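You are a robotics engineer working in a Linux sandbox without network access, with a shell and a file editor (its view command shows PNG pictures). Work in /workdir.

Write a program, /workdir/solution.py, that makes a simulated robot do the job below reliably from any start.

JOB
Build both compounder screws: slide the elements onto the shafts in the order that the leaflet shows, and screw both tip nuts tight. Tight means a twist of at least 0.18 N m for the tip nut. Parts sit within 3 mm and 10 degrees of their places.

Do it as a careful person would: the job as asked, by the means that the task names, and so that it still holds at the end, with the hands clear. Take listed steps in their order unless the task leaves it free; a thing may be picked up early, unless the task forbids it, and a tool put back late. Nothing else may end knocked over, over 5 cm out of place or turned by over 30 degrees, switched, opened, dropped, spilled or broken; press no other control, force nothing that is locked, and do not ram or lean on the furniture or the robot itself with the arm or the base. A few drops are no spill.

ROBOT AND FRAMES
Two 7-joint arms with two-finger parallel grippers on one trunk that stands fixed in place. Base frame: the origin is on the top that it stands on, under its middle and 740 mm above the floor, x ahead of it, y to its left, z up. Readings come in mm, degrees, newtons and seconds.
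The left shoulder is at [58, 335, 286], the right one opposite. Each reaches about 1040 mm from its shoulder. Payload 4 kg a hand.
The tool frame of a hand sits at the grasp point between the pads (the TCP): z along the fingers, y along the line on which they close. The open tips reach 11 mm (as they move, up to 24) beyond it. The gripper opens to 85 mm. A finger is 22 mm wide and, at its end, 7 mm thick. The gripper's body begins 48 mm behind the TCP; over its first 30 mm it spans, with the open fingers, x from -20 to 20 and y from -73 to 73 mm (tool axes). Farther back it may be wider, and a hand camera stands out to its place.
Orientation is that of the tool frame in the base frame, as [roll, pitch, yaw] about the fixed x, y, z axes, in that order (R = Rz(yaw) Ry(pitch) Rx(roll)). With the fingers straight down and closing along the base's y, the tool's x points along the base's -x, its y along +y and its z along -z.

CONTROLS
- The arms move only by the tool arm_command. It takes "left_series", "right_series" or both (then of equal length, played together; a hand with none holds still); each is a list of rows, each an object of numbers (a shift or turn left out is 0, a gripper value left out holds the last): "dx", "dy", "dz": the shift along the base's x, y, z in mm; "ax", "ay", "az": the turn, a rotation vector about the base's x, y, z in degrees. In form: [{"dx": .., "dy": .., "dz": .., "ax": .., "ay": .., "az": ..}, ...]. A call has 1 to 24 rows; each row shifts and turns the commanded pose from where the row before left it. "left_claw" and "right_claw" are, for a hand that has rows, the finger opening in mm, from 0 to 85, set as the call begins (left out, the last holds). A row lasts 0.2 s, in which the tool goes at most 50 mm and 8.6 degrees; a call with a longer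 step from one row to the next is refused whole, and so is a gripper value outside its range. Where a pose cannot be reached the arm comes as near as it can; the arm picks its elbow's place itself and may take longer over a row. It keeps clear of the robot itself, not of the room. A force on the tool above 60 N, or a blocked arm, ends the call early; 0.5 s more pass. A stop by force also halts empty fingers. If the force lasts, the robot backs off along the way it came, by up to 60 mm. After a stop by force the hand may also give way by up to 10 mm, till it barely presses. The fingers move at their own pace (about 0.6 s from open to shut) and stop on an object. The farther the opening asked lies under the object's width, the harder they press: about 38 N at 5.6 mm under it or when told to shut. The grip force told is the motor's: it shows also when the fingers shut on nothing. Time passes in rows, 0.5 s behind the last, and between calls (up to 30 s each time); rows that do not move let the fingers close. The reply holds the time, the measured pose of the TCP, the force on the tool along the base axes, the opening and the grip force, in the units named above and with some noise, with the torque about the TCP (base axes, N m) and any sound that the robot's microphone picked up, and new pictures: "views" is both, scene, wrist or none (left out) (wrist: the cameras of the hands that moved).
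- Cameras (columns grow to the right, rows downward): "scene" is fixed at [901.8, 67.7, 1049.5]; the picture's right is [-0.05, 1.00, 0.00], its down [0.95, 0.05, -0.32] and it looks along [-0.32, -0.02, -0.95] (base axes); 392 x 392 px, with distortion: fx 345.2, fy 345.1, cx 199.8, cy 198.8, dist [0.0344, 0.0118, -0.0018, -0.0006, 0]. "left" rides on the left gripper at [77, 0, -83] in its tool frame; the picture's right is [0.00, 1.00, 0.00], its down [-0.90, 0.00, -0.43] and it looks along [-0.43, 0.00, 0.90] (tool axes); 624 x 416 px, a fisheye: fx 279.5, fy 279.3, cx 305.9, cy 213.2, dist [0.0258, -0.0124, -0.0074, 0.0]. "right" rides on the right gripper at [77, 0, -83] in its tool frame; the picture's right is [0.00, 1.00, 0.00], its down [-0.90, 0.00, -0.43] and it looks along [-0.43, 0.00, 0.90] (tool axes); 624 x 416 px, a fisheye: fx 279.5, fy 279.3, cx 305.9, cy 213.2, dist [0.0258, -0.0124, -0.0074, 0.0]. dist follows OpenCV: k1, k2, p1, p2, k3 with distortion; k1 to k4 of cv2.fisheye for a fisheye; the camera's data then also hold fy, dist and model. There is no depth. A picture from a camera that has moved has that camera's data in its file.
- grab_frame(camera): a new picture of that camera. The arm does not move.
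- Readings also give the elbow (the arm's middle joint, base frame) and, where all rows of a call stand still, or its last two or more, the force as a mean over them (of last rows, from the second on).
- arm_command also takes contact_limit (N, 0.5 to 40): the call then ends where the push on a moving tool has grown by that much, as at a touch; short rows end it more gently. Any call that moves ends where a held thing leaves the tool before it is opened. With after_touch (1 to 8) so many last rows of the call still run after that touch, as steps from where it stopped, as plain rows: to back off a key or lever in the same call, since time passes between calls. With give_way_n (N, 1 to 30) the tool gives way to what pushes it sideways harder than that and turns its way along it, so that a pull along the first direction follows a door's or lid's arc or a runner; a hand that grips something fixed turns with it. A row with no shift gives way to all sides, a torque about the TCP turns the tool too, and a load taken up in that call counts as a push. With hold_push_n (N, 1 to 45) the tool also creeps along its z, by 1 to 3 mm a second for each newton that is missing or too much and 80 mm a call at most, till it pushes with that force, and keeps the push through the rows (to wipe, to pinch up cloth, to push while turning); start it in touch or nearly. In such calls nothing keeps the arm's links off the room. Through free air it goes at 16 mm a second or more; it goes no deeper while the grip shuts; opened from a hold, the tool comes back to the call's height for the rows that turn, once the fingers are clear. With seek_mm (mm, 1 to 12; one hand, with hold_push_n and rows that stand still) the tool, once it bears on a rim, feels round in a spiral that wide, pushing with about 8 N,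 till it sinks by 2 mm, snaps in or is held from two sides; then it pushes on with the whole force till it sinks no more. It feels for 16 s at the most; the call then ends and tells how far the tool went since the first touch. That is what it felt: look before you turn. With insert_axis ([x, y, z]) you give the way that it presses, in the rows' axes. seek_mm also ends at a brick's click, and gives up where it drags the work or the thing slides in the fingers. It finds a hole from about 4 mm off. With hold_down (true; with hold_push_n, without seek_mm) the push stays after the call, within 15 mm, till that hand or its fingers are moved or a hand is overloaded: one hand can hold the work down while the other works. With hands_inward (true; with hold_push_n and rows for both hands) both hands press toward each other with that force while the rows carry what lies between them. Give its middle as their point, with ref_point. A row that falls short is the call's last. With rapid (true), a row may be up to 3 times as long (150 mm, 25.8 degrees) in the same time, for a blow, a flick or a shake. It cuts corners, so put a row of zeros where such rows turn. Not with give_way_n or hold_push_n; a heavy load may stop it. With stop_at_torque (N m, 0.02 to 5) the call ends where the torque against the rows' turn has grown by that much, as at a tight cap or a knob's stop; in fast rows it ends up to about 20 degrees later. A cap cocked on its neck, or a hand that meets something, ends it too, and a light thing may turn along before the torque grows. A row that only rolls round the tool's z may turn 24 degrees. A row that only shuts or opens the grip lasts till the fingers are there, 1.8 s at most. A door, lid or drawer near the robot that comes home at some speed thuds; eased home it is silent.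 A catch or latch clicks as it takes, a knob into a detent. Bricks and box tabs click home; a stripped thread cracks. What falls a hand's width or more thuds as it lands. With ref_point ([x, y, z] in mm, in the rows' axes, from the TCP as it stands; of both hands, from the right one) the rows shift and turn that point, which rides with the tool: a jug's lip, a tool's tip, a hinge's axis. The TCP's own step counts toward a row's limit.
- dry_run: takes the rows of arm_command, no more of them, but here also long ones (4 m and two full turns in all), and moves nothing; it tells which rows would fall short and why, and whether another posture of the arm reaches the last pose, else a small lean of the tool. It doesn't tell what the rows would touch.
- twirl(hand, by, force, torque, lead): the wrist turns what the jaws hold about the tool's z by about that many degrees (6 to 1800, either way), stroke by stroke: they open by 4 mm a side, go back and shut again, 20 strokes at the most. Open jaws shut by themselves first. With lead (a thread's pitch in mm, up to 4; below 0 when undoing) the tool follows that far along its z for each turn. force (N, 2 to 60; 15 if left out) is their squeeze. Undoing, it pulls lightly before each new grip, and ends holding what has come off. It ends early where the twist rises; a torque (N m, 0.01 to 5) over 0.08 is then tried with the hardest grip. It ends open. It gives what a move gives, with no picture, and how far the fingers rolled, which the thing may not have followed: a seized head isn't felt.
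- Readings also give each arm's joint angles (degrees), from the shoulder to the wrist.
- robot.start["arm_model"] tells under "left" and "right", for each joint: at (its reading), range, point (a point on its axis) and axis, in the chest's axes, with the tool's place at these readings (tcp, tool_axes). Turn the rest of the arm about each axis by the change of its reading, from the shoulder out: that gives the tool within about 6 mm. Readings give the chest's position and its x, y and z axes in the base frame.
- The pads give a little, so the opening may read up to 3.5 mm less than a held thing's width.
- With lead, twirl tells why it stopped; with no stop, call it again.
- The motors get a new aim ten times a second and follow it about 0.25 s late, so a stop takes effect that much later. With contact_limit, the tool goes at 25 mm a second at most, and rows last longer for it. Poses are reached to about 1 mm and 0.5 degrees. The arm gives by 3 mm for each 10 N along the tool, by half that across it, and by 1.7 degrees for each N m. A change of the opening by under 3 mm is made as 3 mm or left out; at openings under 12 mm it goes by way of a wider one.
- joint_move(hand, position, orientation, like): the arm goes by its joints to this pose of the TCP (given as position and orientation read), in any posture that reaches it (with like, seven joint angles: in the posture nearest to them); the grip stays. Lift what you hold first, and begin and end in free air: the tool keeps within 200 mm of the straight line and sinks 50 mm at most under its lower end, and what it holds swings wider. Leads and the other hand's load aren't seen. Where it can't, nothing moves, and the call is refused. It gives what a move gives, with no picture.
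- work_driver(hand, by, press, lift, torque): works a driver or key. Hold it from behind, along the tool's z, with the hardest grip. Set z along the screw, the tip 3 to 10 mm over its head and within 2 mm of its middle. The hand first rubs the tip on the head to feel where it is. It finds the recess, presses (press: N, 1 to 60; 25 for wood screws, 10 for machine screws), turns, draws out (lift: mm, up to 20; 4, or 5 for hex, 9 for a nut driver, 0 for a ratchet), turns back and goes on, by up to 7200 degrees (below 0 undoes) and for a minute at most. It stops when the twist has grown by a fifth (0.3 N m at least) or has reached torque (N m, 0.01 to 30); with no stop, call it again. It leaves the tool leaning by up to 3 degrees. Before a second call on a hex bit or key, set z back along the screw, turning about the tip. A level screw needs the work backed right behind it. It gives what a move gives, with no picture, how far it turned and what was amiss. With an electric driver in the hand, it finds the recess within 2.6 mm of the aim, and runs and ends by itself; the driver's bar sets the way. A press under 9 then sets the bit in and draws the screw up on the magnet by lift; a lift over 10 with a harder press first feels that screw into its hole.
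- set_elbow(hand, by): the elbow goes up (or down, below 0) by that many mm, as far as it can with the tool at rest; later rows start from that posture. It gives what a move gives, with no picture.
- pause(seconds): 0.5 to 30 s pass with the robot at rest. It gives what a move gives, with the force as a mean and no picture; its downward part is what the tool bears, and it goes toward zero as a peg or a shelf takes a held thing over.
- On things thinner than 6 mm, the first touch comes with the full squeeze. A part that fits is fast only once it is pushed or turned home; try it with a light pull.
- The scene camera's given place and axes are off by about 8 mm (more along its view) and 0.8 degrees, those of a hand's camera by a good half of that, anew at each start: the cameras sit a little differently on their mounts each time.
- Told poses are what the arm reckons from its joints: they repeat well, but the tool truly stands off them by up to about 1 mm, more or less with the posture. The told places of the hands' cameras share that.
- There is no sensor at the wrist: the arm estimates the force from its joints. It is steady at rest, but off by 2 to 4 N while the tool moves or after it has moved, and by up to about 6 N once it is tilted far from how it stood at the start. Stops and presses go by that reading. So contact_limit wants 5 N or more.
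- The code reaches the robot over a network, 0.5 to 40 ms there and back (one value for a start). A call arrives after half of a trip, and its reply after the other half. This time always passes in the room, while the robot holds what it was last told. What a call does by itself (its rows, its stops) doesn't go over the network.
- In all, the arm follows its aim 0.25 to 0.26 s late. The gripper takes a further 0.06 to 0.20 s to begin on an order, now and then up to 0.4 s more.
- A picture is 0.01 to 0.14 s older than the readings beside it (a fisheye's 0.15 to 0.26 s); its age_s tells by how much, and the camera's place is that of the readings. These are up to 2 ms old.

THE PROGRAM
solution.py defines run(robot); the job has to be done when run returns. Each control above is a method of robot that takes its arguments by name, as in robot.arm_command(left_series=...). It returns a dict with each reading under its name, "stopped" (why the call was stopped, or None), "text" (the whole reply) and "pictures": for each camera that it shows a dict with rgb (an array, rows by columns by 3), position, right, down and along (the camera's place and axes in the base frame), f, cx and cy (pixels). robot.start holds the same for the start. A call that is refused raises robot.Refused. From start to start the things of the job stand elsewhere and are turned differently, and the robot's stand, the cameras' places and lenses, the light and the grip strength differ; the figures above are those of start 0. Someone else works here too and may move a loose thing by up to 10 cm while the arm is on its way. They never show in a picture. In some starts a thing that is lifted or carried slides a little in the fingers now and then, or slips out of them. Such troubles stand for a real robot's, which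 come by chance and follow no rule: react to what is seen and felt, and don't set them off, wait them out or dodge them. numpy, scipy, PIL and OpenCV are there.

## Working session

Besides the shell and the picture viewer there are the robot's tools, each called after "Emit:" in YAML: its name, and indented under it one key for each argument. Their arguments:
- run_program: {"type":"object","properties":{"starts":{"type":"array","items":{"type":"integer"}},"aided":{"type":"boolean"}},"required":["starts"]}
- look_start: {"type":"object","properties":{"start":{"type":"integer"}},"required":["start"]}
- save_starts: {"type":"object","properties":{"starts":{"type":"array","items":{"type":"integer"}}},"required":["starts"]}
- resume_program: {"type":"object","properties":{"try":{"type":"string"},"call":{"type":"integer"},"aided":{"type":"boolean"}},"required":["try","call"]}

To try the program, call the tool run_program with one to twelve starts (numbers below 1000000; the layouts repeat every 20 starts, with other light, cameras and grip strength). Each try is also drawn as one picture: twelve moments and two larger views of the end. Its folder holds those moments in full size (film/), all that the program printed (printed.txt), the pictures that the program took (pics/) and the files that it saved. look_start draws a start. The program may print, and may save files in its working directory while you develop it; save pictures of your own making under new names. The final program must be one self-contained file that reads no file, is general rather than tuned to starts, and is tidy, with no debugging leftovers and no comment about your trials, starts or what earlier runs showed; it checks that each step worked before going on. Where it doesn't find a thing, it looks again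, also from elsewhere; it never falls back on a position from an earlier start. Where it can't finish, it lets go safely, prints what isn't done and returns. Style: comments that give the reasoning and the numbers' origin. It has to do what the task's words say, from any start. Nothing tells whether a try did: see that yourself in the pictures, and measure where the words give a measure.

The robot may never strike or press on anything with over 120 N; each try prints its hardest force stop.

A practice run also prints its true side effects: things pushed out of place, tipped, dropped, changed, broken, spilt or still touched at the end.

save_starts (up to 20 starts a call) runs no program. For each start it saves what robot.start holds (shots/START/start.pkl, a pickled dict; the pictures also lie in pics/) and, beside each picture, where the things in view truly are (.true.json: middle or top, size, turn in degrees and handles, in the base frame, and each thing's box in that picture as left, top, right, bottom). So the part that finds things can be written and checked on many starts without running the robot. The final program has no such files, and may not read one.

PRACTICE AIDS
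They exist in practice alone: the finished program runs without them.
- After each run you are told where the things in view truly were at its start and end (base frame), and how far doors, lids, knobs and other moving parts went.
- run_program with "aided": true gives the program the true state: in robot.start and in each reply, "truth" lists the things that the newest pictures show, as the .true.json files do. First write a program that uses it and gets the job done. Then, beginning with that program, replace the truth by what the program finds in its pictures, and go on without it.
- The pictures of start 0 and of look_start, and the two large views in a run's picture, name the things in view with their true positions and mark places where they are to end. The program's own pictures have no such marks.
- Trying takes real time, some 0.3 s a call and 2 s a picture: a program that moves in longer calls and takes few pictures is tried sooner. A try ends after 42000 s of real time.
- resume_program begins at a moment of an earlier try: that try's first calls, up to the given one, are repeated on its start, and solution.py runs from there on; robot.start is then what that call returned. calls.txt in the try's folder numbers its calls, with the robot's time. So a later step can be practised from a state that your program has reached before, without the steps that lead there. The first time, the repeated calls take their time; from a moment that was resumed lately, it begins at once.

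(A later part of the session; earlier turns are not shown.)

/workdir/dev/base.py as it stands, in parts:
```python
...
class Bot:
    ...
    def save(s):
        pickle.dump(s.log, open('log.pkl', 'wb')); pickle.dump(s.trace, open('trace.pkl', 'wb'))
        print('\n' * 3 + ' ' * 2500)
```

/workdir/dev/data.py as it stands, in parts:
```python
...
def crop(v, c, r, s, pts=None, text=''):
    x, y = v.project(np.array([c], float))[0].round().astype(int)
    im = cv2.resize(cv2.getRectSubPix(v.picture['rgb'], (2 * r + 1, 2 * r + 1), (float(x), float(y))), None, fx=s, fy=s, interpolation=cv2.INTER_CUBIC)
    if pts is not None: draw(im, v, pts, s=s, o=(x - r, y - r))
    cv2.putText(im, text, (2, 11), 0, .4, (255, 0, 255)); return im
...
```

Emit:
run_program:
  starts: [2210,2231,2252,2273,2294,2315,2336,2357,2378,2399]

```text
start 2210: the program ran to its end; ended at 1006 s after 331 calls; force stops 0; side effects: none; picture: runs/031_start2210/film.png
truly, at the start (base frame, mm): screw shaft stand middle [419.0, 110.0, 88.0], turned 51.0 degrees; long conveying element middle [305.0, -162.0, 19.0], turned 127.0 degrees; long conveying element middle [611.0, 305.0, 19.0], turned -122.0 degrees; short conveying element middle [364.0, -207.0, 13.0], turned 7.0 degrees; short conveying element middle [310.0, -327.0, 9.0], turned 70.0 degrees; kneading block middle [332.0, -78.0, 17.0], turned -97.0 degrees; kneading block middle [652.0, 431.0, 13.0], turned -125.0 degrees; long conveying element middle [264.0, -34.0, 19.0], turned -75.0 degrees; long conveying element middle [694.0, 365.0, 19.0], turned 26.0 degrees; toothed mixing element middle [776.0, 209.0, 12.0], turned -169.0 degrees; toothed mixing element middle [911.0, 269.0, 8.0], turned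 147.0 degrees; short conveying element middle [679.0, 280.0, 13.0], turned 139.0 degrees; short conveying element middle [379.0, -124.0, 13.0], turned 60.0 degrees; tip nut middle [742.0, 323.0, 18.0], turned 104.0 degrees; tip nut middle [470.0, -172.0, 14.0], turned -91.0 degrees; second element tray middle [714.0, 283.0, 6.0], turned 45.0 degrees
truly, at the end (base frame, mm): screw shaft stand middle [419.0, 110.0, 88.0], turned 51.0 degrees; long conveying element middle [451.0, 149.0, 43.0], turned 54.0 degrees; long conveying element middle [451.0, 149.0, 116.0], turned 53.0 degrees; short conveying element middle [451.0, 149.0, 156.0], turned 53.0 degrees; short conveying element middle [388.0, 72.0, 156.0], turned -131.0 degrees; kneading block middle [388.0, 72.0, 88.0], turned 53.0 degrees; kneading block middle [451.0, 149.0, 88.0], turned -126.0 degrees; long conveying element middle [388.0, 72.0, 43.0], turned -127.0 degrees; long conveying element middle [388.0, 72.0, 116.0], turned -126.0 degrees; toothed mixing element middle [388.0, 72.0, 139.0], turned 49.0 degrees; toothed mixing element middle [451.0, 149.0, 139.0], turned 49.0 degrees; short conveying element middle [451.0, 149.0, 67.0], turned 51.0 degrees; short conveying element middle [388.0, 72.0, 67.0], turned 48.0 degrees; tip nut middle [451.0, 149.0, 178.0], turned -1.0 degrees; tip nut middle [388.0, 72.0, 178.0], turned -3.0 degrees
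truly, parts that move: near end flap turns from 0 (shut) to 170 (open) degrees: 150 at the start, 150 to 150 on the way, 150 at the end
Shaft 1: built, nut tight.
Shaft 2: built, nut tight.

start 2231: the program ran to its end; ended at 1212 s after 474 calls; force stops 0; side effects: none; picture: runs/031_start2231/film.png
truly, at the start (base frame, mm): screw shaft stand middle [412.0, 103.0, 88.0], turned 63.0 degrees; long conveying element middle [236.0, -41.0, 19.0], turned 162.0 degrees; long conveying element middle [635.0, 277.0, 19.0], turned -142.0 degrees; short conveying element middle [397.0, -118.0, 13.0], turned 24.0 degrees; short conveying element middle [159.0, -184.0, 13.0], turned 130.0 degrees; kneading block middle [211.0, -100.0, 17.0], turned 119.0 degrees; kneading block middle [663.0, 436.0, 13.0], turned -140.0 degrees; long conveying element middle [345.0, -61.0, 19.0], turned -106.0 degrees; long conveying element middle [726.0, 370.0, 19.0], turned 0.0 degrees; toothed mixing element middle [794.0, 233.0, 12.0], turned 61.0 degrees; toothed mixing element middle [821.0, 344.0, 12.0], turned -80.0 degrees; short conveying element middle [607.0, 111.0, 9.0], turned 58.0 degrees; short conveying element middle [286.0, -115.0, 13.0], turned 177.0 degrees; tip nut middle [724.0, 122.0, 18.0], turned 73.0 degrees; tip nut middle [272.0, -356.0, 14.0], turned -162.0 degrees; compounder screw leaflet middle [343.0, 332.0, 133.0], turned 41.0 degrees
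truly, at the end (base frame, mm): screw shaft stand middle [412.0, 103.0, 88.0], turned 63.0 degrees; long conveying element middle [435.0, 148.0, 43.0], turned 64.0 degrees; long conveying element middle [435.0, 148.0, 116.0], turned 65.0 degrees; short conveying element middle [390.0, 59.0, 67.0], turned 60.0 degrees; short conveying element middle [390.0, 59.0, 156.0], turned -120.0 degrees; kneading block middle [389.0, 59.0, 88.0], turned 59.0 degrees; kneading block middle [435.0, 148.0, 88.0], turned 65.0 degrees; long conveying element middle [389.0, 59.0, 43.0], turned -114.0 degrees; long conveying element middle [390.0, 59.0, 116.0], turned 65.0 degrees; toothed mixing element middle [435.0, 148.0, 139.0], turned -118.0 degrees; toothed mixing element middle [390.0, 59.0, 139.0], turned 65.0 degrees; short conveying element middle [435.0, 148.0, 156.0], turned 65.0 degrees; short conveying element middle [435.0, 148.0, 67.0], turned 64.0 degrees; tip nut middle [435.0, 148.0, 178.0], turned -46.0 degrees; tip nut middle [389.0, 59.0, 178.0], turned -30.0 degrees; compounder screw leaflet middle [343.0, 332.0, 133.0], turned 41.0 degrees
Trying again: the long part is not where it was seen.
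Trying again: the part slipped out of the fingers.
Trying again: the part slipped out of the fingers.
Shaft 1: built, nut tight.
Shaft 2: built, nut tight.

start 2252: the program ran to its end; ended at 1047 s after 372 calls; force stops 0; side effects: none; picture: runs/031_start2252/film.png
truly, at the start (base frame, mm): screw shaft stand middle [415.0, 101.0, 88.0], turned 50.0 degrees; long conveying element middle [351.0, -172.0, 19.0], turned 89.0 degrees; long conveying element middle [532.0, 218.0, 15.0], turned 166.0 degrees; short conveying element middle [190.0, -135.0, 13.0], turned 6.0 degrees; short conveying element middle [380.0, -260.0, 9.0], turned 87.0 degrees; kneading block middle [285.0, -192.0, 17.0], turned 71.0 degrees; kneading block middle [791.0, 365.0, 17.0], turned -90.0 degrees; long conveying element middle [294.0, -65.0, 19.0], turned -35.0 degrees; long conveying element middle [704.0, 335.0, 19.0], turned -153.0 degrees; toothed mixing element middle [797.0, 255.0, 12.0], turned -113.0 degrees; toothed mixing element middle [925.0, 293.0, 8.0], turned 3.0 degrees; short conveying element middle [692.0, 191.0, 13.0], turned 124.0 degrees; short conveying element middle [274.0, -6.0, 13.0], turned 170.0 degrees; tip nut middle [758.0, 300.0, 18.0], turned -171.0 degrees; tip nut middle [279.0, -353.0, 14.0], turned 5.0 degrees; compounder screw leaflet middle [323.0, 336.0, 133.0], turned 51.0 degrees
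truly, at the end (base frame, mm): screw shaft stand middle [415.0, 101.0, 88.0], turned 50.0 degrees; long conveying element middle [383.0, 63.0, 116.0], turned -127.0 degrees; long conveying element middle [447.0, 139.0, 43.0], turned 51.0 degrees; short conveying element middle [383.0, 63.0, 67.0], turned -127.0 degrees; short conveying element middle [383.0, 63.0, 156.0], turned -130.0 degrees; kneading block middle [383.0, 63.0, 88.0], turned -133.0 degrees; kneading block middle [447.0, 139.0, 88.0], turned 53.0 degrees; long conveying element middle [383.0, 63.0, 43.0], turned -130.0 degrees; long conveying element middle [447.0, 139.0, 116.0], turned 51.0 degrees; toothed mixing element middle [447.0, 139.0, 139.0], turned 51.0 degrees; toothed mixing element middle [383.0, 63.0, 139.0], turned -128.0 degrees; short conveying element middle [447.0, 139.0, 67.0], turned -128.0 degrees; short conveying element middle [448.0, 139.0, 156.0], turned -130.0 degrees; tip nut middle [447.0, 139.0, 178.0], turned 0.0 degrees; tip nut middle [383.0, 63.0, 178.0], turned 143.0 degrees; compounder screw leaflet middle [323.0, 336.0, 133.0], turned 51.0 degrees
Shaft 1: built, nut tight.
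Shaft 2: built, nut tight.

start 2273: the program ran to its end; ended at 1206 s after 463 calls; force stops 0; side effects: none; picture: runs/031_start2273/film.png
truly, at the start (base frame, mm): screw shaft stand middle [432.0, -28.0, 88.0], turned 103.0 degrees; long conveying element middle [500.0, -213.0, 19.0], turned -134.0 degrees; long conveying element middle [536.0, 105.0, 15.0], turned -107.0 degrees; short conveying element middle [419.0, -220.0, 13.0], turned 18.0 degrees; short conveying element middle [654.0, -328.0, 9.0], turned -40.0 degrees; kneading block middle [491.0, -291.0, 17.0], turned 14.0 degrees; kneading block middle [501.0, 405.0, 17.0], turned 60.0 degrees; long conveying element middle [438.0, -374.0, 19.0], turned 140.0 degrees; long conveying element middle [548.0, 302.0, 19.0], turned -153.0 degrees; toothed mixing element middle [441.0, 378.0, 12.0], turned 60.0 degrees; toothed mixing element middle [571.0, 408.0, 12.0], turned -28.0 degrees; short conveying element middle [465.0, 141.0, 9.0], turned 23.0 degrees; short conveying element middle [567.0, -251.0, 13.0], turned 161.0 degrees; tip nut middle [605.0, 327.0, 18.0], turned 180.0 degrees; tip nut middle [558.0, -409.0, 18.0], turned 147.0 degrees; second element tray middle [505.0, 305.0, 6.0], turned 90.0 degrees
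truly, at the end (base frame, mm): screw shaft stand middle [432.0, -28.0, 88.0], turned 103.0 degrees; long conveying element middle [443.0, -77.0, 43.0], turned -78.0 degrees; long conveying element middle [420.0, 20.0, 43.0], turned -74.0 degrees; short conveying element middle [443.0, -77.0, 156.0], turned 105.0 degrees; short conveying element middle [420.0, 20.0, 156.0], turned 104.0 degrees; kneading block middle [443.0, -77.0, 88.0], turned 100.0 degrees; kneading block middle [420.0, 20.0, 88.0], turned -75.0 degrees; long conveying element middle [443.0, -77.0, 116.0], turned -78.0 degrees; long conveying element middle [420.0, 20.0, 116.0], turned 100.0 degrees; toothed mixing element middle [420.0, 20.0, 139.0], turned -78.0 degrees; toothed mixing element middle [443.0, -77.0, 139.0], turned -74.0 degrees; short conveying element middle [420.0, 20.0, 67.0], turned -80.0 degrees; short conveying element middle [443.0, -77.0, 67.0], turned -75.0 degrees; tip nut middle [420.0, 20.0, 178.0], turned 0.0 degrees; tip nut middle [443.0, -77.0, 178.0], turned 166.0 degrees; near end flap middle [450.0, -735.0, 1.0], turned to 150.0 degrees (shut 0.0, open 170.0)
truly, parts that move: near end flap turns from 0 (shut) to 170 (open) degrees: 150 at the start, 150 to 150 on the way, 150 at the end
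Trying again: the part slipped out of the fingers.
Trying again: the long element hangs on the shaft.
Trying again: the part slipped out of the fingers.
Shaft 1: built, nut tight.
Shaft 2: built, nut tight.

start 2294: the program ran to its end; ended at 1040 s after 350 calls; force stops 0; side effects: none; picture: runs/031_start2294/film.png
truly, at the start (base frame, mm): screw shaft stand middle [407.0, 111.0, 88.0], turned 45.0 degrees; long conveying element middle [291.0, -7.0, 19.0], turned -111.0 degrees; long conveying element middle [624.0, 99.0, 15.0], turned -58.0 degrees; short conveying element middle [289.0, -173.0, 13.0], turned 28.0 degrees; short conveying element middle [273.0, -354.0, 9.0], turned -7.0 degrees; kneading block middle [208.0, -113.0, 17.0], turned -155.0 degrees; kneading block middle [718.0, 438.0, 17.0], turned -103.0 degrees; long conveying element middle [311.0, -81.0, 19.0], turned 68.0 degrees; long conveying element middle [742.0, 335.0, 19.0], turned 48.0 degrees; toothed mixing element middle [800.0, 234.0, 12.0], turned 150.0 degrees; toothed mixing element middle [892.0, 327.0, 8.0], turned 45.0 degrees; short conveying element middle [632.0, 344.0, 13.0], turned -99.0 degrees; short conveying element middle [389.0, -113.0, 13.0], turned -69.0 degrees; tip nut middle [683.0, 311.0, 18.0], turned 171.0 degrees; tip nut middle [279.0, -258.0, 18.0], turned 45.0 degrees; compounder screw leaflet middle [322.0, 325.0, 133.0], turned 52.0 degrees
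truly, at the end (base frame, mm): screw shaft stand middle [407.0, 110.0, 88.0], turned 45.0 degrees; long conveying element middle [372.0, 75.0, 43.0], turned 44.0 degrees; long conveying element middle [442.0, 146.0, 116.0], turned -131.0 degrees; short conveying element middle [442.0, 146.0, 67.0], turned -132.0 degrees; short conveying element middle [372.0, 75.0, 156.0], turned -135.0 degrees; kneading block middle [372.0, 75.0, 88.0], turned -131.0 degrees; kneading block middle [442.0, 146.0, 88.0], turned 47.0 degrees; long conveying element middle [442.0, 146.0, 43.0], turned 42.0 degrees; long conveying element middle [372.0, 75.0, 116.0], turned -132.0 degrees; toothed mixing element middle [442.0, 146.0, 139.0], turned 46.0 degrees; toothed mixing element middle [372.0, 75.0, 139.0], turned -134.0 degrees; short conveying element middle [442.0, 146.0, 156.0], turned -138.0 degrees; short conveying element middle [372.0, 75.0, 67.0], turned 49.0 degrees; tip nut middle [442.0, 146.0, 178.0], turned -77.0 degrees; tip nut middle [372.0, 75.0, 178.0], turned 148.0 degrees; compounder screw leaflet middle [322.0, 325.0, 133.0], turned 52.0 degrees
Shaft 1: built, nut tight.
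Shaft 2: built, nut tight.

start 2315: the program ran to its end; ended at 1069 s after 377 calls; force stops 0; side effects: none; picture: runs/031_start2315/film.png
truly, at the start (base frame, mm): screw shaft stand middle [446.0, 116.0, 88.0], turned -132.0 degrees; long conveying element middle [406.0, -178.0, 19.0], turned 129.0 degrees; long conveying element middle [686.0, 235.0, 19.0], turned 117.0 degrees; short conveying element middle [220.0, -98.0, 13.0], turned -4.0 degrees; short conveying element middle [222.0, -208.0, 13.0], turned 42.0 degrees; kneading block middle [264.0, -138.0, 17.0], turned 136.0 degrees; kneading block middle [735.0, 426.0, 17.0], turned 76.0 degrees; long conveying element middle [172.0, -132.0, 19.0], turned -48.0 degrees; long conveying element middle [707.0, 330.0, 19.0], turned -33.0 degrees; toothed mixing element middle [644.0, 367.0, 12.0], turned -65.0 degrees; toothed mixing element middle [914.0, 276.0, 8.0], turned -60.0 degrees; short conveying element middle [606.0, 132.0, 9.0], turned 105.0 degrees; short conveying element middle [278.0, -16.0, 13.0], turned -14.0 degrees; tip nut middle [721.0, 158.0, 18.0], turned -134.0 degrees; tip nut middle [286.0, -341.0, 14.0], turned 18.0 degrees; compounder screw leaflet middle [257.0, 243.0, 133.0], turned 45.0 degrees
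truly, at the end (base frame, mm): screw shaft stand middle [446.0, 116.0, 88.0], turned -132.0 degrees; long conveying element middle [413.0, 79.0, 43.0], turned 49.0 degrees; long conveying element middle [480.0, 153.0, 43.0], turned 52.0 degrees; short conveying element middle [413.0, 79.0, 67.0], turned -129.0 degrees; short conveying element middle [413.0, 79.0, 156.0], turned -132.0 degrees; kneading block middle [413.0, 79.0, 88.0], turned -134.0 degrees; kneading block middle [480.0, 153.0, 88.0], turned -129.0 degrees; long conveying element middle [413.0, 79.0, 116.0], turned -134.0 degrees; long conveying element middle [480.0, 153.0, 116.0], turned -130.0 degrees; toothed mixing element middle [480.0, 153.0, 139.0], turned -131.0 degrees; toothed mixing element middle [413.0, 79.0, 139.0], turned -136.0 degrees; short conveying element middle [480.0, 153.0, 67.0], turned -133.0 degrees; short conveying element middle [480.0, 153.0, 156.0], turned 49.0 degrees; tip nut middle [480.0, 153.0, 178.0], turned 71.0 degrees; tip nut middle [413.0, 79.0, 178.0], turned 150.0 degrees; compounder screw leaflet middle [257.0, 243.0, 133.0], turned 45.0 degrees
Trying again: the short part is not where it was seen.
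Shaft 1: built, nut tight.
Shaft 2: built, nut tight.

start 2336: the program ran to its end; ended at 1175 s after 414 calls; force stops 0; side effects: none; picture: runs/031_start2336/film.png
truly, at the start (base frame, mm): screw shaft stand middle [443.0, 125.0, 88.0], turned 53.0 degrees; long conveying element middle [279.0, -176.0, 19.0], turned -96.0 degrees; long conveying element middle [633.0, 152.0, 15.0], turned 38.0 degrees; short conveying element middle [254.0, -49.0, 13.0], turned -86.0 degrees; short conveying element middle [404.0, -238.0, 9.0], turned 160.0 degrees; kneading block middle [184.0, -154.0, 17.0], turned -39.0 degrees; kneading block middle [680.0, 397.0, 17.0], turned 60.0 degrees; long conveying element middle [371.0, -78.0, 19.0], turned 52.0 degrees; long conveying element middle [640.0, 328.0, 19.0], turned 60.0 degrees; toothed mixing element middle [800.0, 304.0, 12.0], turned 4.0 degrees; toothed mixing element middle [769.0, 440.0, 8.0], turned 117.0 degrees; short conveying element middle [711.0, 271.0, 13.0], turned -122.0 degrees; short conveying element middle [321.0, -236.0, 13.0], turned -10.0 degrees; tip nut middle [730.0, 184.0, 18.0], turned 60.0 degrees; tip nut middle [141.0, -227.0, 14.0], turned 114.0 degrees; first element tray middle [283.0, -148.0, 6.0], turned 45.0 degrees
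truly, at the end (base frame, mm): screw shaft stand middle [443.0, 125.0, 88.0], turned 53.0 degrees; long conveying element middle [413.0, 85.0, 116.0], turned 51.0 degrees; long conveying element middle [473.0, 165.0, 43.0], turned 50.0 degrees; short conveying element middle [413.0, 85.0, 67.0], turned -128.0 degrees; short conveying element middle [473.0, 165.0, 156.0], turned 53.0 degrees; kneading block middle [413.0, 85.0, 88.0], turned -131.0 degrees; kneading block middle [473.0, 166.0, 88.0], turned -124.0 degrees; long conveying element middle [413.0, 85.0, 43.0], turned -129.0 degrees; long conveying element middle [473.0, 165.0, 116.0], turned 54.0 degrees; toothed mixing element middle [473.0, 165.0, 139.0], turned -125.0 degrees; toothed mixing element middle [413.0, 85.0, 139.0], turned -130.0 degrees; short conveying element middle [473.0, 166.0, 67.0], turned -124.0 degrees; short conveying element middle [413.0, 85.0, 156.0], turned -127.0 degrees; tip nut middle [473.0, 165.0, 178.0], turned -131.0 degrees; tip nut middle [413.0, 85.0, 178.0], turned -18.0 degrees
Trying again: the short part is not where it was seen.
Trying again: the part slipped out of the fingers.
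Trying again: the part slipped out of the fingers.
Shaft 1: built, nut tight.
Shaft 2: built, nut tight.

start 2357: the program ran to its end; ended at 1445 s after 592 calls; force stops 0; side effects: none; picture: runs/031_start2357/film.png
truly, at the start (base frame, mm): screw shaft stand middle [435.0, 121.0, 88.0], turned -109.0 degrees; long conveying element middle [185.0, -157.0, 19.0], turned -147.0 degrees; long conveying element middle [617.0, 134.0, 15.0], turned -143.0 degrees; short conveying element middle [275.0, -61.0, 13.0], turned 23.0 degrees; short conveying element middle [282.0, -264.0, 13.0], turned 7.0 degrees; kneading block middle [267.0, -154.0, 17.0], turned 159.0 degrees; kneading block middle [752.0, 112.0, 13.0], turned -48.0 degrees; long conveying element middle [383.0, -119.0, 19.0], turned -24.0 degrees; long conveying element middle [817.0, 250.0, 19.0], turned 146.0 degrees; toothed mixing element middle [758.0, 279.0, 12.0], turned 154.0 degrees; toothed mixing element middle [780.0, 368.0, 12.0], turned 66.0 degrees; short conveying element middle [586.0, 263.0, 13.0], turned -107.0 degrees; short conveying element middle [381.0, -197.0, 13.0], turned 56.0 degrees; tip nut middle [727.0, 174.0, 18.0], turned -67.0 degrees; tip nut middle [279.0, -361.0, 14.0], turned 45.0 degrees; compounder screw leaflet middle [220.0, 201.0, 133.0], turned 43.0 degrees
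truly, at the end (base frame, mm): screw shaft stand middle [435.0, 121.0, 88.0], turned -109.0 degrees; long conveying element middle [419.0, 73.0, 116.0], turned 69.0 degrees; long conveying element middle [451.0, 168.0, 43.0], turned -106.0 degrees; short conveying element middle [419.0, 73.0, 67.0], turned -107.0 degrees; short conveying element middle [451.0, 168.0, 156.0], turned 68.0 degrees; kneading block middle [419.0, 73.0, 88.0], turned -113.0 degrees; kneading block middle [451.0, 168.0, 88.0], turned 74.0 degrees; long conveying element middle [419.0, 73.0, 43.0], turned -105.0 degrees; long conveying element middle [451.0, 168.0, 116.0], turned -111.0 degrees; toothed mixing element middle [451.0, 168.0, 139.0], turned 71.0 degrees; toothed mixing element middle [419.0, 73.0, 139.0], turned 71.0 degrees; short conveying element middle [451.0, 168.0, 67.0], turned 71.0 degrees; short conveying element middle [419.0, 73.0, 156.0], turned 71.0 degrees; tip nut middle [451.0, 168.0, 178.0], turned 154.0 degrees; tip nut middle [419.0, 73.0, 178.0], turned -11.0 degrees
Trying again: the long part is not where it was seen.
Trying again: the part slipped out of the fingers.
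Trying again: the toothed element hangs on the shaft.
Trying again: the short element hangs on the shaft.
Trying again: the part slipped out of the fingers.
Trying again: the part slipped out of the fingers.
Trying again: the part slipped out of the fingers.
Shaft 1: built, nut tight.
Shaft 2: built, nut tight.

start 2378: the program ran to its end; ended at 1286 s after 467 calls; force stops 0; side effects: none; picture: runs/031_start2378/film.png
truly, at the start (base frame, mm): screw shaft stand middle [450.0, 146.0, 88.0], turned 29.0 degrees; long conveying element middle [260.0, -102.0, 19.0], turned 7.0 degrees; long conveying element middle [708.0, 243.0, 19.0], turned 20.0 degrees; short conveying element middle [420.0, -121.0, 13.0], turned 122.0 degrees; short conveying element middle [136.0, -220.0, 9.0], turned 179.0 degrees; kneading block middle [286.0, -19.0, 17.0], turned -69.0 degrees; kneading block middle [766.0, 456.0, 13.0], turned -49.0 degrees; long conveying element middle [338.0, -83.0, 19.0], turned -151.0 degrees; long conveying element middle [660.0, 379.0, 19.0], turned -102.0 degrees; toothed mixing element middle [777.0, 237.0, 12.0], turned 49.0 degrees; toothed mixing element middle [758.0, 375.0, 12.0], turned 176.0 degrees; short conveying element middle [597.0, 129.0, 9.0], turned -42.0 degrees; short conveying element middle [310.0, -232.0, 13.0], turned -144.0 degrees; tip nut middle [723.0, 140.0, 18.0], turned -134.0 degrees; tip nut middle [211.0, -201.0, 18.0], turned -35.0 degrees; compounder screw leaflet middle [288.0, 272.0, 133.0], turned 39.0 degrees
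truly, at the end (base frame, mm): screw shaft stand middle [450.0, 146.0, 88.0], turned 29.0 degrees; long conveying element middle [407.0, 122.0, 116.0], turned -150.0 degrees; long conveying element middle [494.0, 170.0, 43.0], turned -149.0 degrees; short conveying element middle [494.0, 170.0, 156.0], turned 31.0 degrees; short conveying element middle [407.0, 122.0, 156.0], turned 29.0 degrees; kneading block middle [407.0, 122.0, 88.0], turned -148.0 degrees; kneading block middle [494.0, 170.0, 88.0], turned 27.0 degrees; long conveying element middle [407.0, 122.0, 43.0], turned 33.0 degrees; long conveying element middle [494.0, 170.0, 116.0], turned 29.0 degrees; toothed mixing element middle [407.0, 122.0, 139.0], turned -149.0 degrees; toothed mixing element middle [494.0, 170.0, 139.0], turned 28.0 degrees; short conveying element middle [494.0, 170.0, 67.0], turned -149.0 degrees; short conveying element middle [407.0, 122.0, 67.0], turned 28.0 degrees; tip nut middle [494.0, 170.0, 178.0], turned -14.0 degrees; tip nut middle [407.0, 122.0, 178.0], turned 68.0 degrees; compounder screw leaflet middle [288.0, 272.0, 133.0], turned 39.0 degrees
Trying again: the short element hangs on the shaft.
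Trying again: the part slipped out of the fingers.
Trying again: the part slipped out of the fingers.
Shaft 1: built, nut tight.
Shaft 2: built, nut tight.

start 2399: the program ran to its end; ended at 1098 s after 413 calls; force stops 0; side effects: none; picture: runs/031_start2399/film.png
truly, at the start (base frame, mm): screw shaft stand middle [441.0, 112.0, 88.0], turned -157.0 degrees; long conveying element middle [230.0, -95.0, 19.0], turned 45.0 degrees; long conveying element middle [703.0, 264.0, 19.0], turned -85.0 degrees; short conveying element middle [301.0, -210.0, 13.0], turned 30.0 degrees; short conveying element middle [174.0, -156.0, 13.0], turned 80.0 degrees; kneading block middle [386.0, -124.0, 17.0], turned -127.0 degrees; kneading block middle [670.0, 449.0, 13.0], turned -39.0 degrees; long conveying element middle [271.0, -136.0, 19.0], turned -103.0 degrees; long conveying element middle [736.0, 360.0, 19.0], turned 117.0 degrees; toothed mixing element middle [767.0, 230.0, 12.0], turned 45.0 degrees; toothed mixing element middle [808.0, 313.0, 12.0], turned 143.0 degrees; short conveying element middle [626.0, 135.0, 9.0], turned -45.0 degrees; short conveying element middle [272.0, -41.0, 13.0], turned -100.0 degrees; tip nut middle [711.0, 173.0, 18.0], turned 45.0 degrees; tip nut middle [395.0, -246.0, 14.0], turned -155.0 degrees; compounder screw leaflet middle [301.0, 273.0, 133.0], turned 44.0 degrees
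truly, at the end (base frame, mm): screw shaft stand middle [441.0, 112.0, 88.0], turned -157.0 degrees; long conveying element middle [487.0, 132.0, 43.0], turned 25.0 degrees; long conveying element middle [395.0, 92.0, 116.0], turned 20.0 degrees; short conveying element middle [395.0, 92.0, 156.0], turned -155.0 degrees; short conveying element middle [487.0, 132.0, 156.0], turned -157.0 degrees; kneading block middle [395.0, 92.0, 88.0], turned 25.0 degrees; kneading block middle [487.0, 132.0, 88.0], turned 22.0 degrees; long conveying element middle [395.0, 92.0, 43.0], turned -154.0 degrees; long conveying element middle [487.0, 132.0, 116.0], turned 23.0 degrees; toothed mixing element middle [487.0, 132.0, 139.0], turned -158.0 degrees; toothed mixing element middle [395.0, 92.0, 139.0], turned 23.0 degrees; short conveying element middle [487.0, 132.0, 67.0], turned 22.0 degrees; short conveying element middle [395.0, 92.0, 67.0], turned 21.0 degrees; tip nut middle [487.0, 132.0, 178.0], turned -145.0 degrees; tip nut middle [395.0, 92.0, 178.0], turned -16.0 degrees; compounder screw leaflet middle [301.0, 273.0, 133.0], turned 44.0 degrees
Trying again: the long part is not where it was seen.
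Shaft 1: built, nut tight.
Shaft 2: built, nut tight.
```

```bash
cd /workdir; ls shots | head -50; ls runs/031_start2357 runs/031_start2357/film; grep -n -i "NUT_TORQUE" solution.py
```

```text
0
1
10
11
12
13
14
15
16
17
18
19
2
3
4
5
6
7
8
9
runs/031_start2357:
calls.txt
film
film.png
pics
printed.txt
solution.py

runs/031_start2357/film:
00_0s.png
01_33s.png
02_94s.png
03_167s.png
04_239s.png
05_333s.png
06_463s.png
07_648s.png
08_892s.png
09_1078s.png
10_1296s.png
11_1445s.png
32:NUT_TORQUE = 0.18                   # N m, as the job asks
1615:            if twirl(np.clip(360 * (NUT_TURNS - turns) + 90, 180, 900), NUT_TORQUE) and turns >= least_turns:
1617:                if twirl(40, 1.5 * NUT_TORQUE) or twirl(60, NUT_TORQUE):
```

View /workdir/runs/031_start2357/film.png

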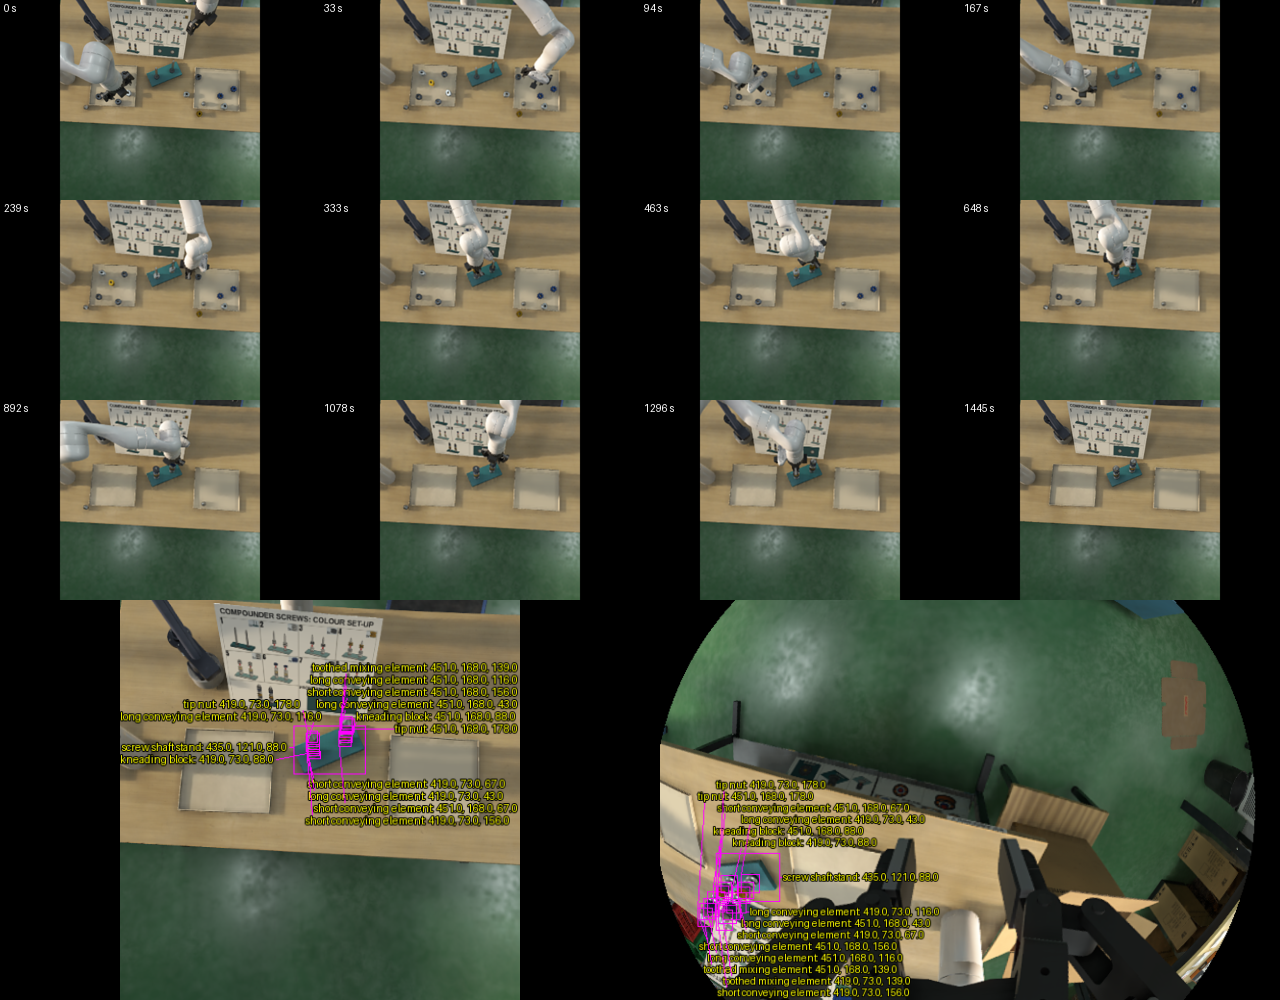

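```bash
cd /workdir; sed -n 1575,1649p solution.py; python - <<'E'
import glob
from PIL import Image
ds=sorted(glob.glob('runs/030_start*')+glob.glob('runs/031_start*'))
print(len(ds))
ims=[]
for d in ds:
    f=sorted(glob.glob(d+'/film/11_*'))[0]
    ims.append(Image.open(f).convert('RGB'))
print(ims[0].size)
w,h=ims[0].size
s=Image.new('RGB',(5*w,4*h))
for i,m in enumerate(ims): s.paste(m,((i%5)*w,(i//5)*h))
s.save('/tmp/ends_030_031.png')
E
```

```text
            bench.stacks[shaft].append(kind)
            self.let_go(arm, width)
        else:
            raise Setback(f"the {kind} element is not on the shaft")

    def tighten(self, shaft, stud):
        """Takes the nut that stands on a stud along its axis, and screws it down."""
        width, opening = WIDTH["nut"], WIDTH["nut"] + GAPE
        foot, point, azimuth = stud - UP * NUT_ENTRY, grasp_point(0.0, LEAST_LIFT), np.arange(0.0, 360, 10)
        poses, sights = pose_with(point, foot, azimuth, 0.0), sight_pose(foot, point, 45, azimuth, 0.0)
        arm, best = self.easiest(lambda arm: arm.strain(poses, opening, ignore=[shaft]) + arm.strain(sights, opening)
                                 + abs(wrap(azimuth - bearing(stud - arm.shoulder))) / 200)
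        # At first a rising twist counts only near the thread's end; at a second go the nut may be there already.
        for least_turns in (NUT_TURNS - 0.5, 0):
            arm.travel(sights[best], opening)
            seen, _ = PART_OUTLINE["nut"].fit([arm.look()], np.r_[foot, 0], (3, 3, 0, 0), 0.8)
            pose = pose_with(point, seen[:3], azimuth[best], 0.0)
            arm.travel(raised(pose, 40), ignore=[shaft])
            if not self.close_on(arm, pose, width, 1.3):
                raise Lost("the nut is not on the stud", stud)
            self.tight[shaft] = self.screw_down(arm, least_turns)
            self.let_go(arm, width)
            arm.unwind(arm.pose[:3])
            if self.tight[shaft]:
                break
        self.bench.stacks[shaft].append("nut")

    @staticmethod
    def screw_down(arm, least_turns):
        """Returns whether, after at least so many turns, the twist rose to the torque asked for twice running."""
        def twirl(by, torque):
            nonlocal turns
            reply = arm.call("twirl", hand=arm.side, by=float(by), force=20, torque=torque, lead=NUT_PITCH)
            turns += reply.get("fingers rolled", 0) / 360
            # The tool drifts along the nut, and fingertips that rub on the stack feel like a tight nut.
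            arm.line(arm.at_height(height - NUT_PITCH * min(turns, NUT_TURNS)))
            return "torque asked" in str(reply["stopped"])

        height, turns = arm.pose[2], 0.0
        for _ in range(7):
            if twirl(np.clip(360 * (NUT_TURNS - turns) + 90, 180, 900), NUT_TORQUE) and turns >= least_turns:
                # A harder stroke covers the reading's error. A weak grip slips in it, and has to pass the plain one.
                if twirl(40, 1.5 * NUT_TORQUE) or twirl(60, NUT_TORQUE):
                    return True
        return False

    def finish(self):
        """Puts down what is held, takes the hands clear and tells what is left to do."""
        for arm in self.bench.arms:
            with contextlib.suppress(Setback):
                if arm.held:
                    self.set_down(arm.held)
            with contextlib.suppress(Setback):
                if arm.held:
                    arm.line(arm.at_height(FINGER_TIP), 20, contact_limit=6)
                    arm.held = None
                    arm.grip(arm.opening + GAPE)
        with contextlib.suppress(Setback):
            if self.bench.working:
                self.withdraw(self.bench.working)
                self.bench.working.park()
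        for number, (stack, tight) in enumerate(zip(self.bench.stacks, self.tight), 1):
            rest = ORDER[len(stack):]
            state = f"it lacks {', '.join(rest)}" if rest else "its nut did not come tight"
            print(f"Shaft {number}: " + ("built, nut tight." if tight else f"NOT done, {state}."))


def run(robot):
    builder = Builder(robot)
    try:
        builder.build()
    except Setback as setback:
        print(f"Giving up: {setback}.")
    finally:
        builder.finish()
20
(640, 400)
```

```bash
cd /workdir && python - <<'E'
import glob
from PIL import Image
ds=sorted(glob.glob('runs/030_start*')+glob.glob('runs/031_start*'))
s=Image.new('RGB',(5*400,4*400))
for i,d in enumerate(ds):
    m=Image.open(sorted(glob.glob(d+'/film/11_*'))[0]).convert('RGB').crop((120,0,520,400))
    s.paste(m,((i%5)*400,(i//5)*400))
s.save('/tmp/ends_030_031.png')
E
for k in "slipped out" "hangs on" "part is not where" "stand is not" "built, nut tight" "NOT done"; do echo "$k: $(cat runs/03[01]_start*/printed.txt | grep -c "$k") times in $(grep -l "$k" runs/03[01]_start*/printed.txt | wc -l) tries"; done
cat runs/03[01]_start*/printed.txt | grep -v -E "^truly" | sort | uniq -c | sort -rn | cut -c1-150
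for d in runs/03[01]_start*; do cmp -s $d/solution.py solution.py || echo differs $d; done; python dev/lint.py | tail -8
```

```text
slipped out: 32 times in 11 tries
hangs on: 9 times in 6 tries
part is not where: 8 times in 8 tries
stand is not: 1 times in 1 tries
built, nut tight: 40 times in 20 tries
NOT done: 0 times in 0 tries
     32 Trying again: the part slipped out of the fingers.
     20 Shaft 2: built, nut tight.
     20 Shaft 1: built, nut tight.
      5 Trying again: the short element hangs on the shaft.
      4 Trying again: the long part is not where it was seen.
      3 Trying again: the short part is not where it was seen.
      3 Trying again: the long element hangs on the shaft.
      1 Trying again: the toothed part is not where it was seen.
      1 Trying again: the toothed element hangs on the shaft.
      1 Trying again: the stand is not where it was seen.
unused local scan {'score'}
undefined {'lost', 'refusal'}
```

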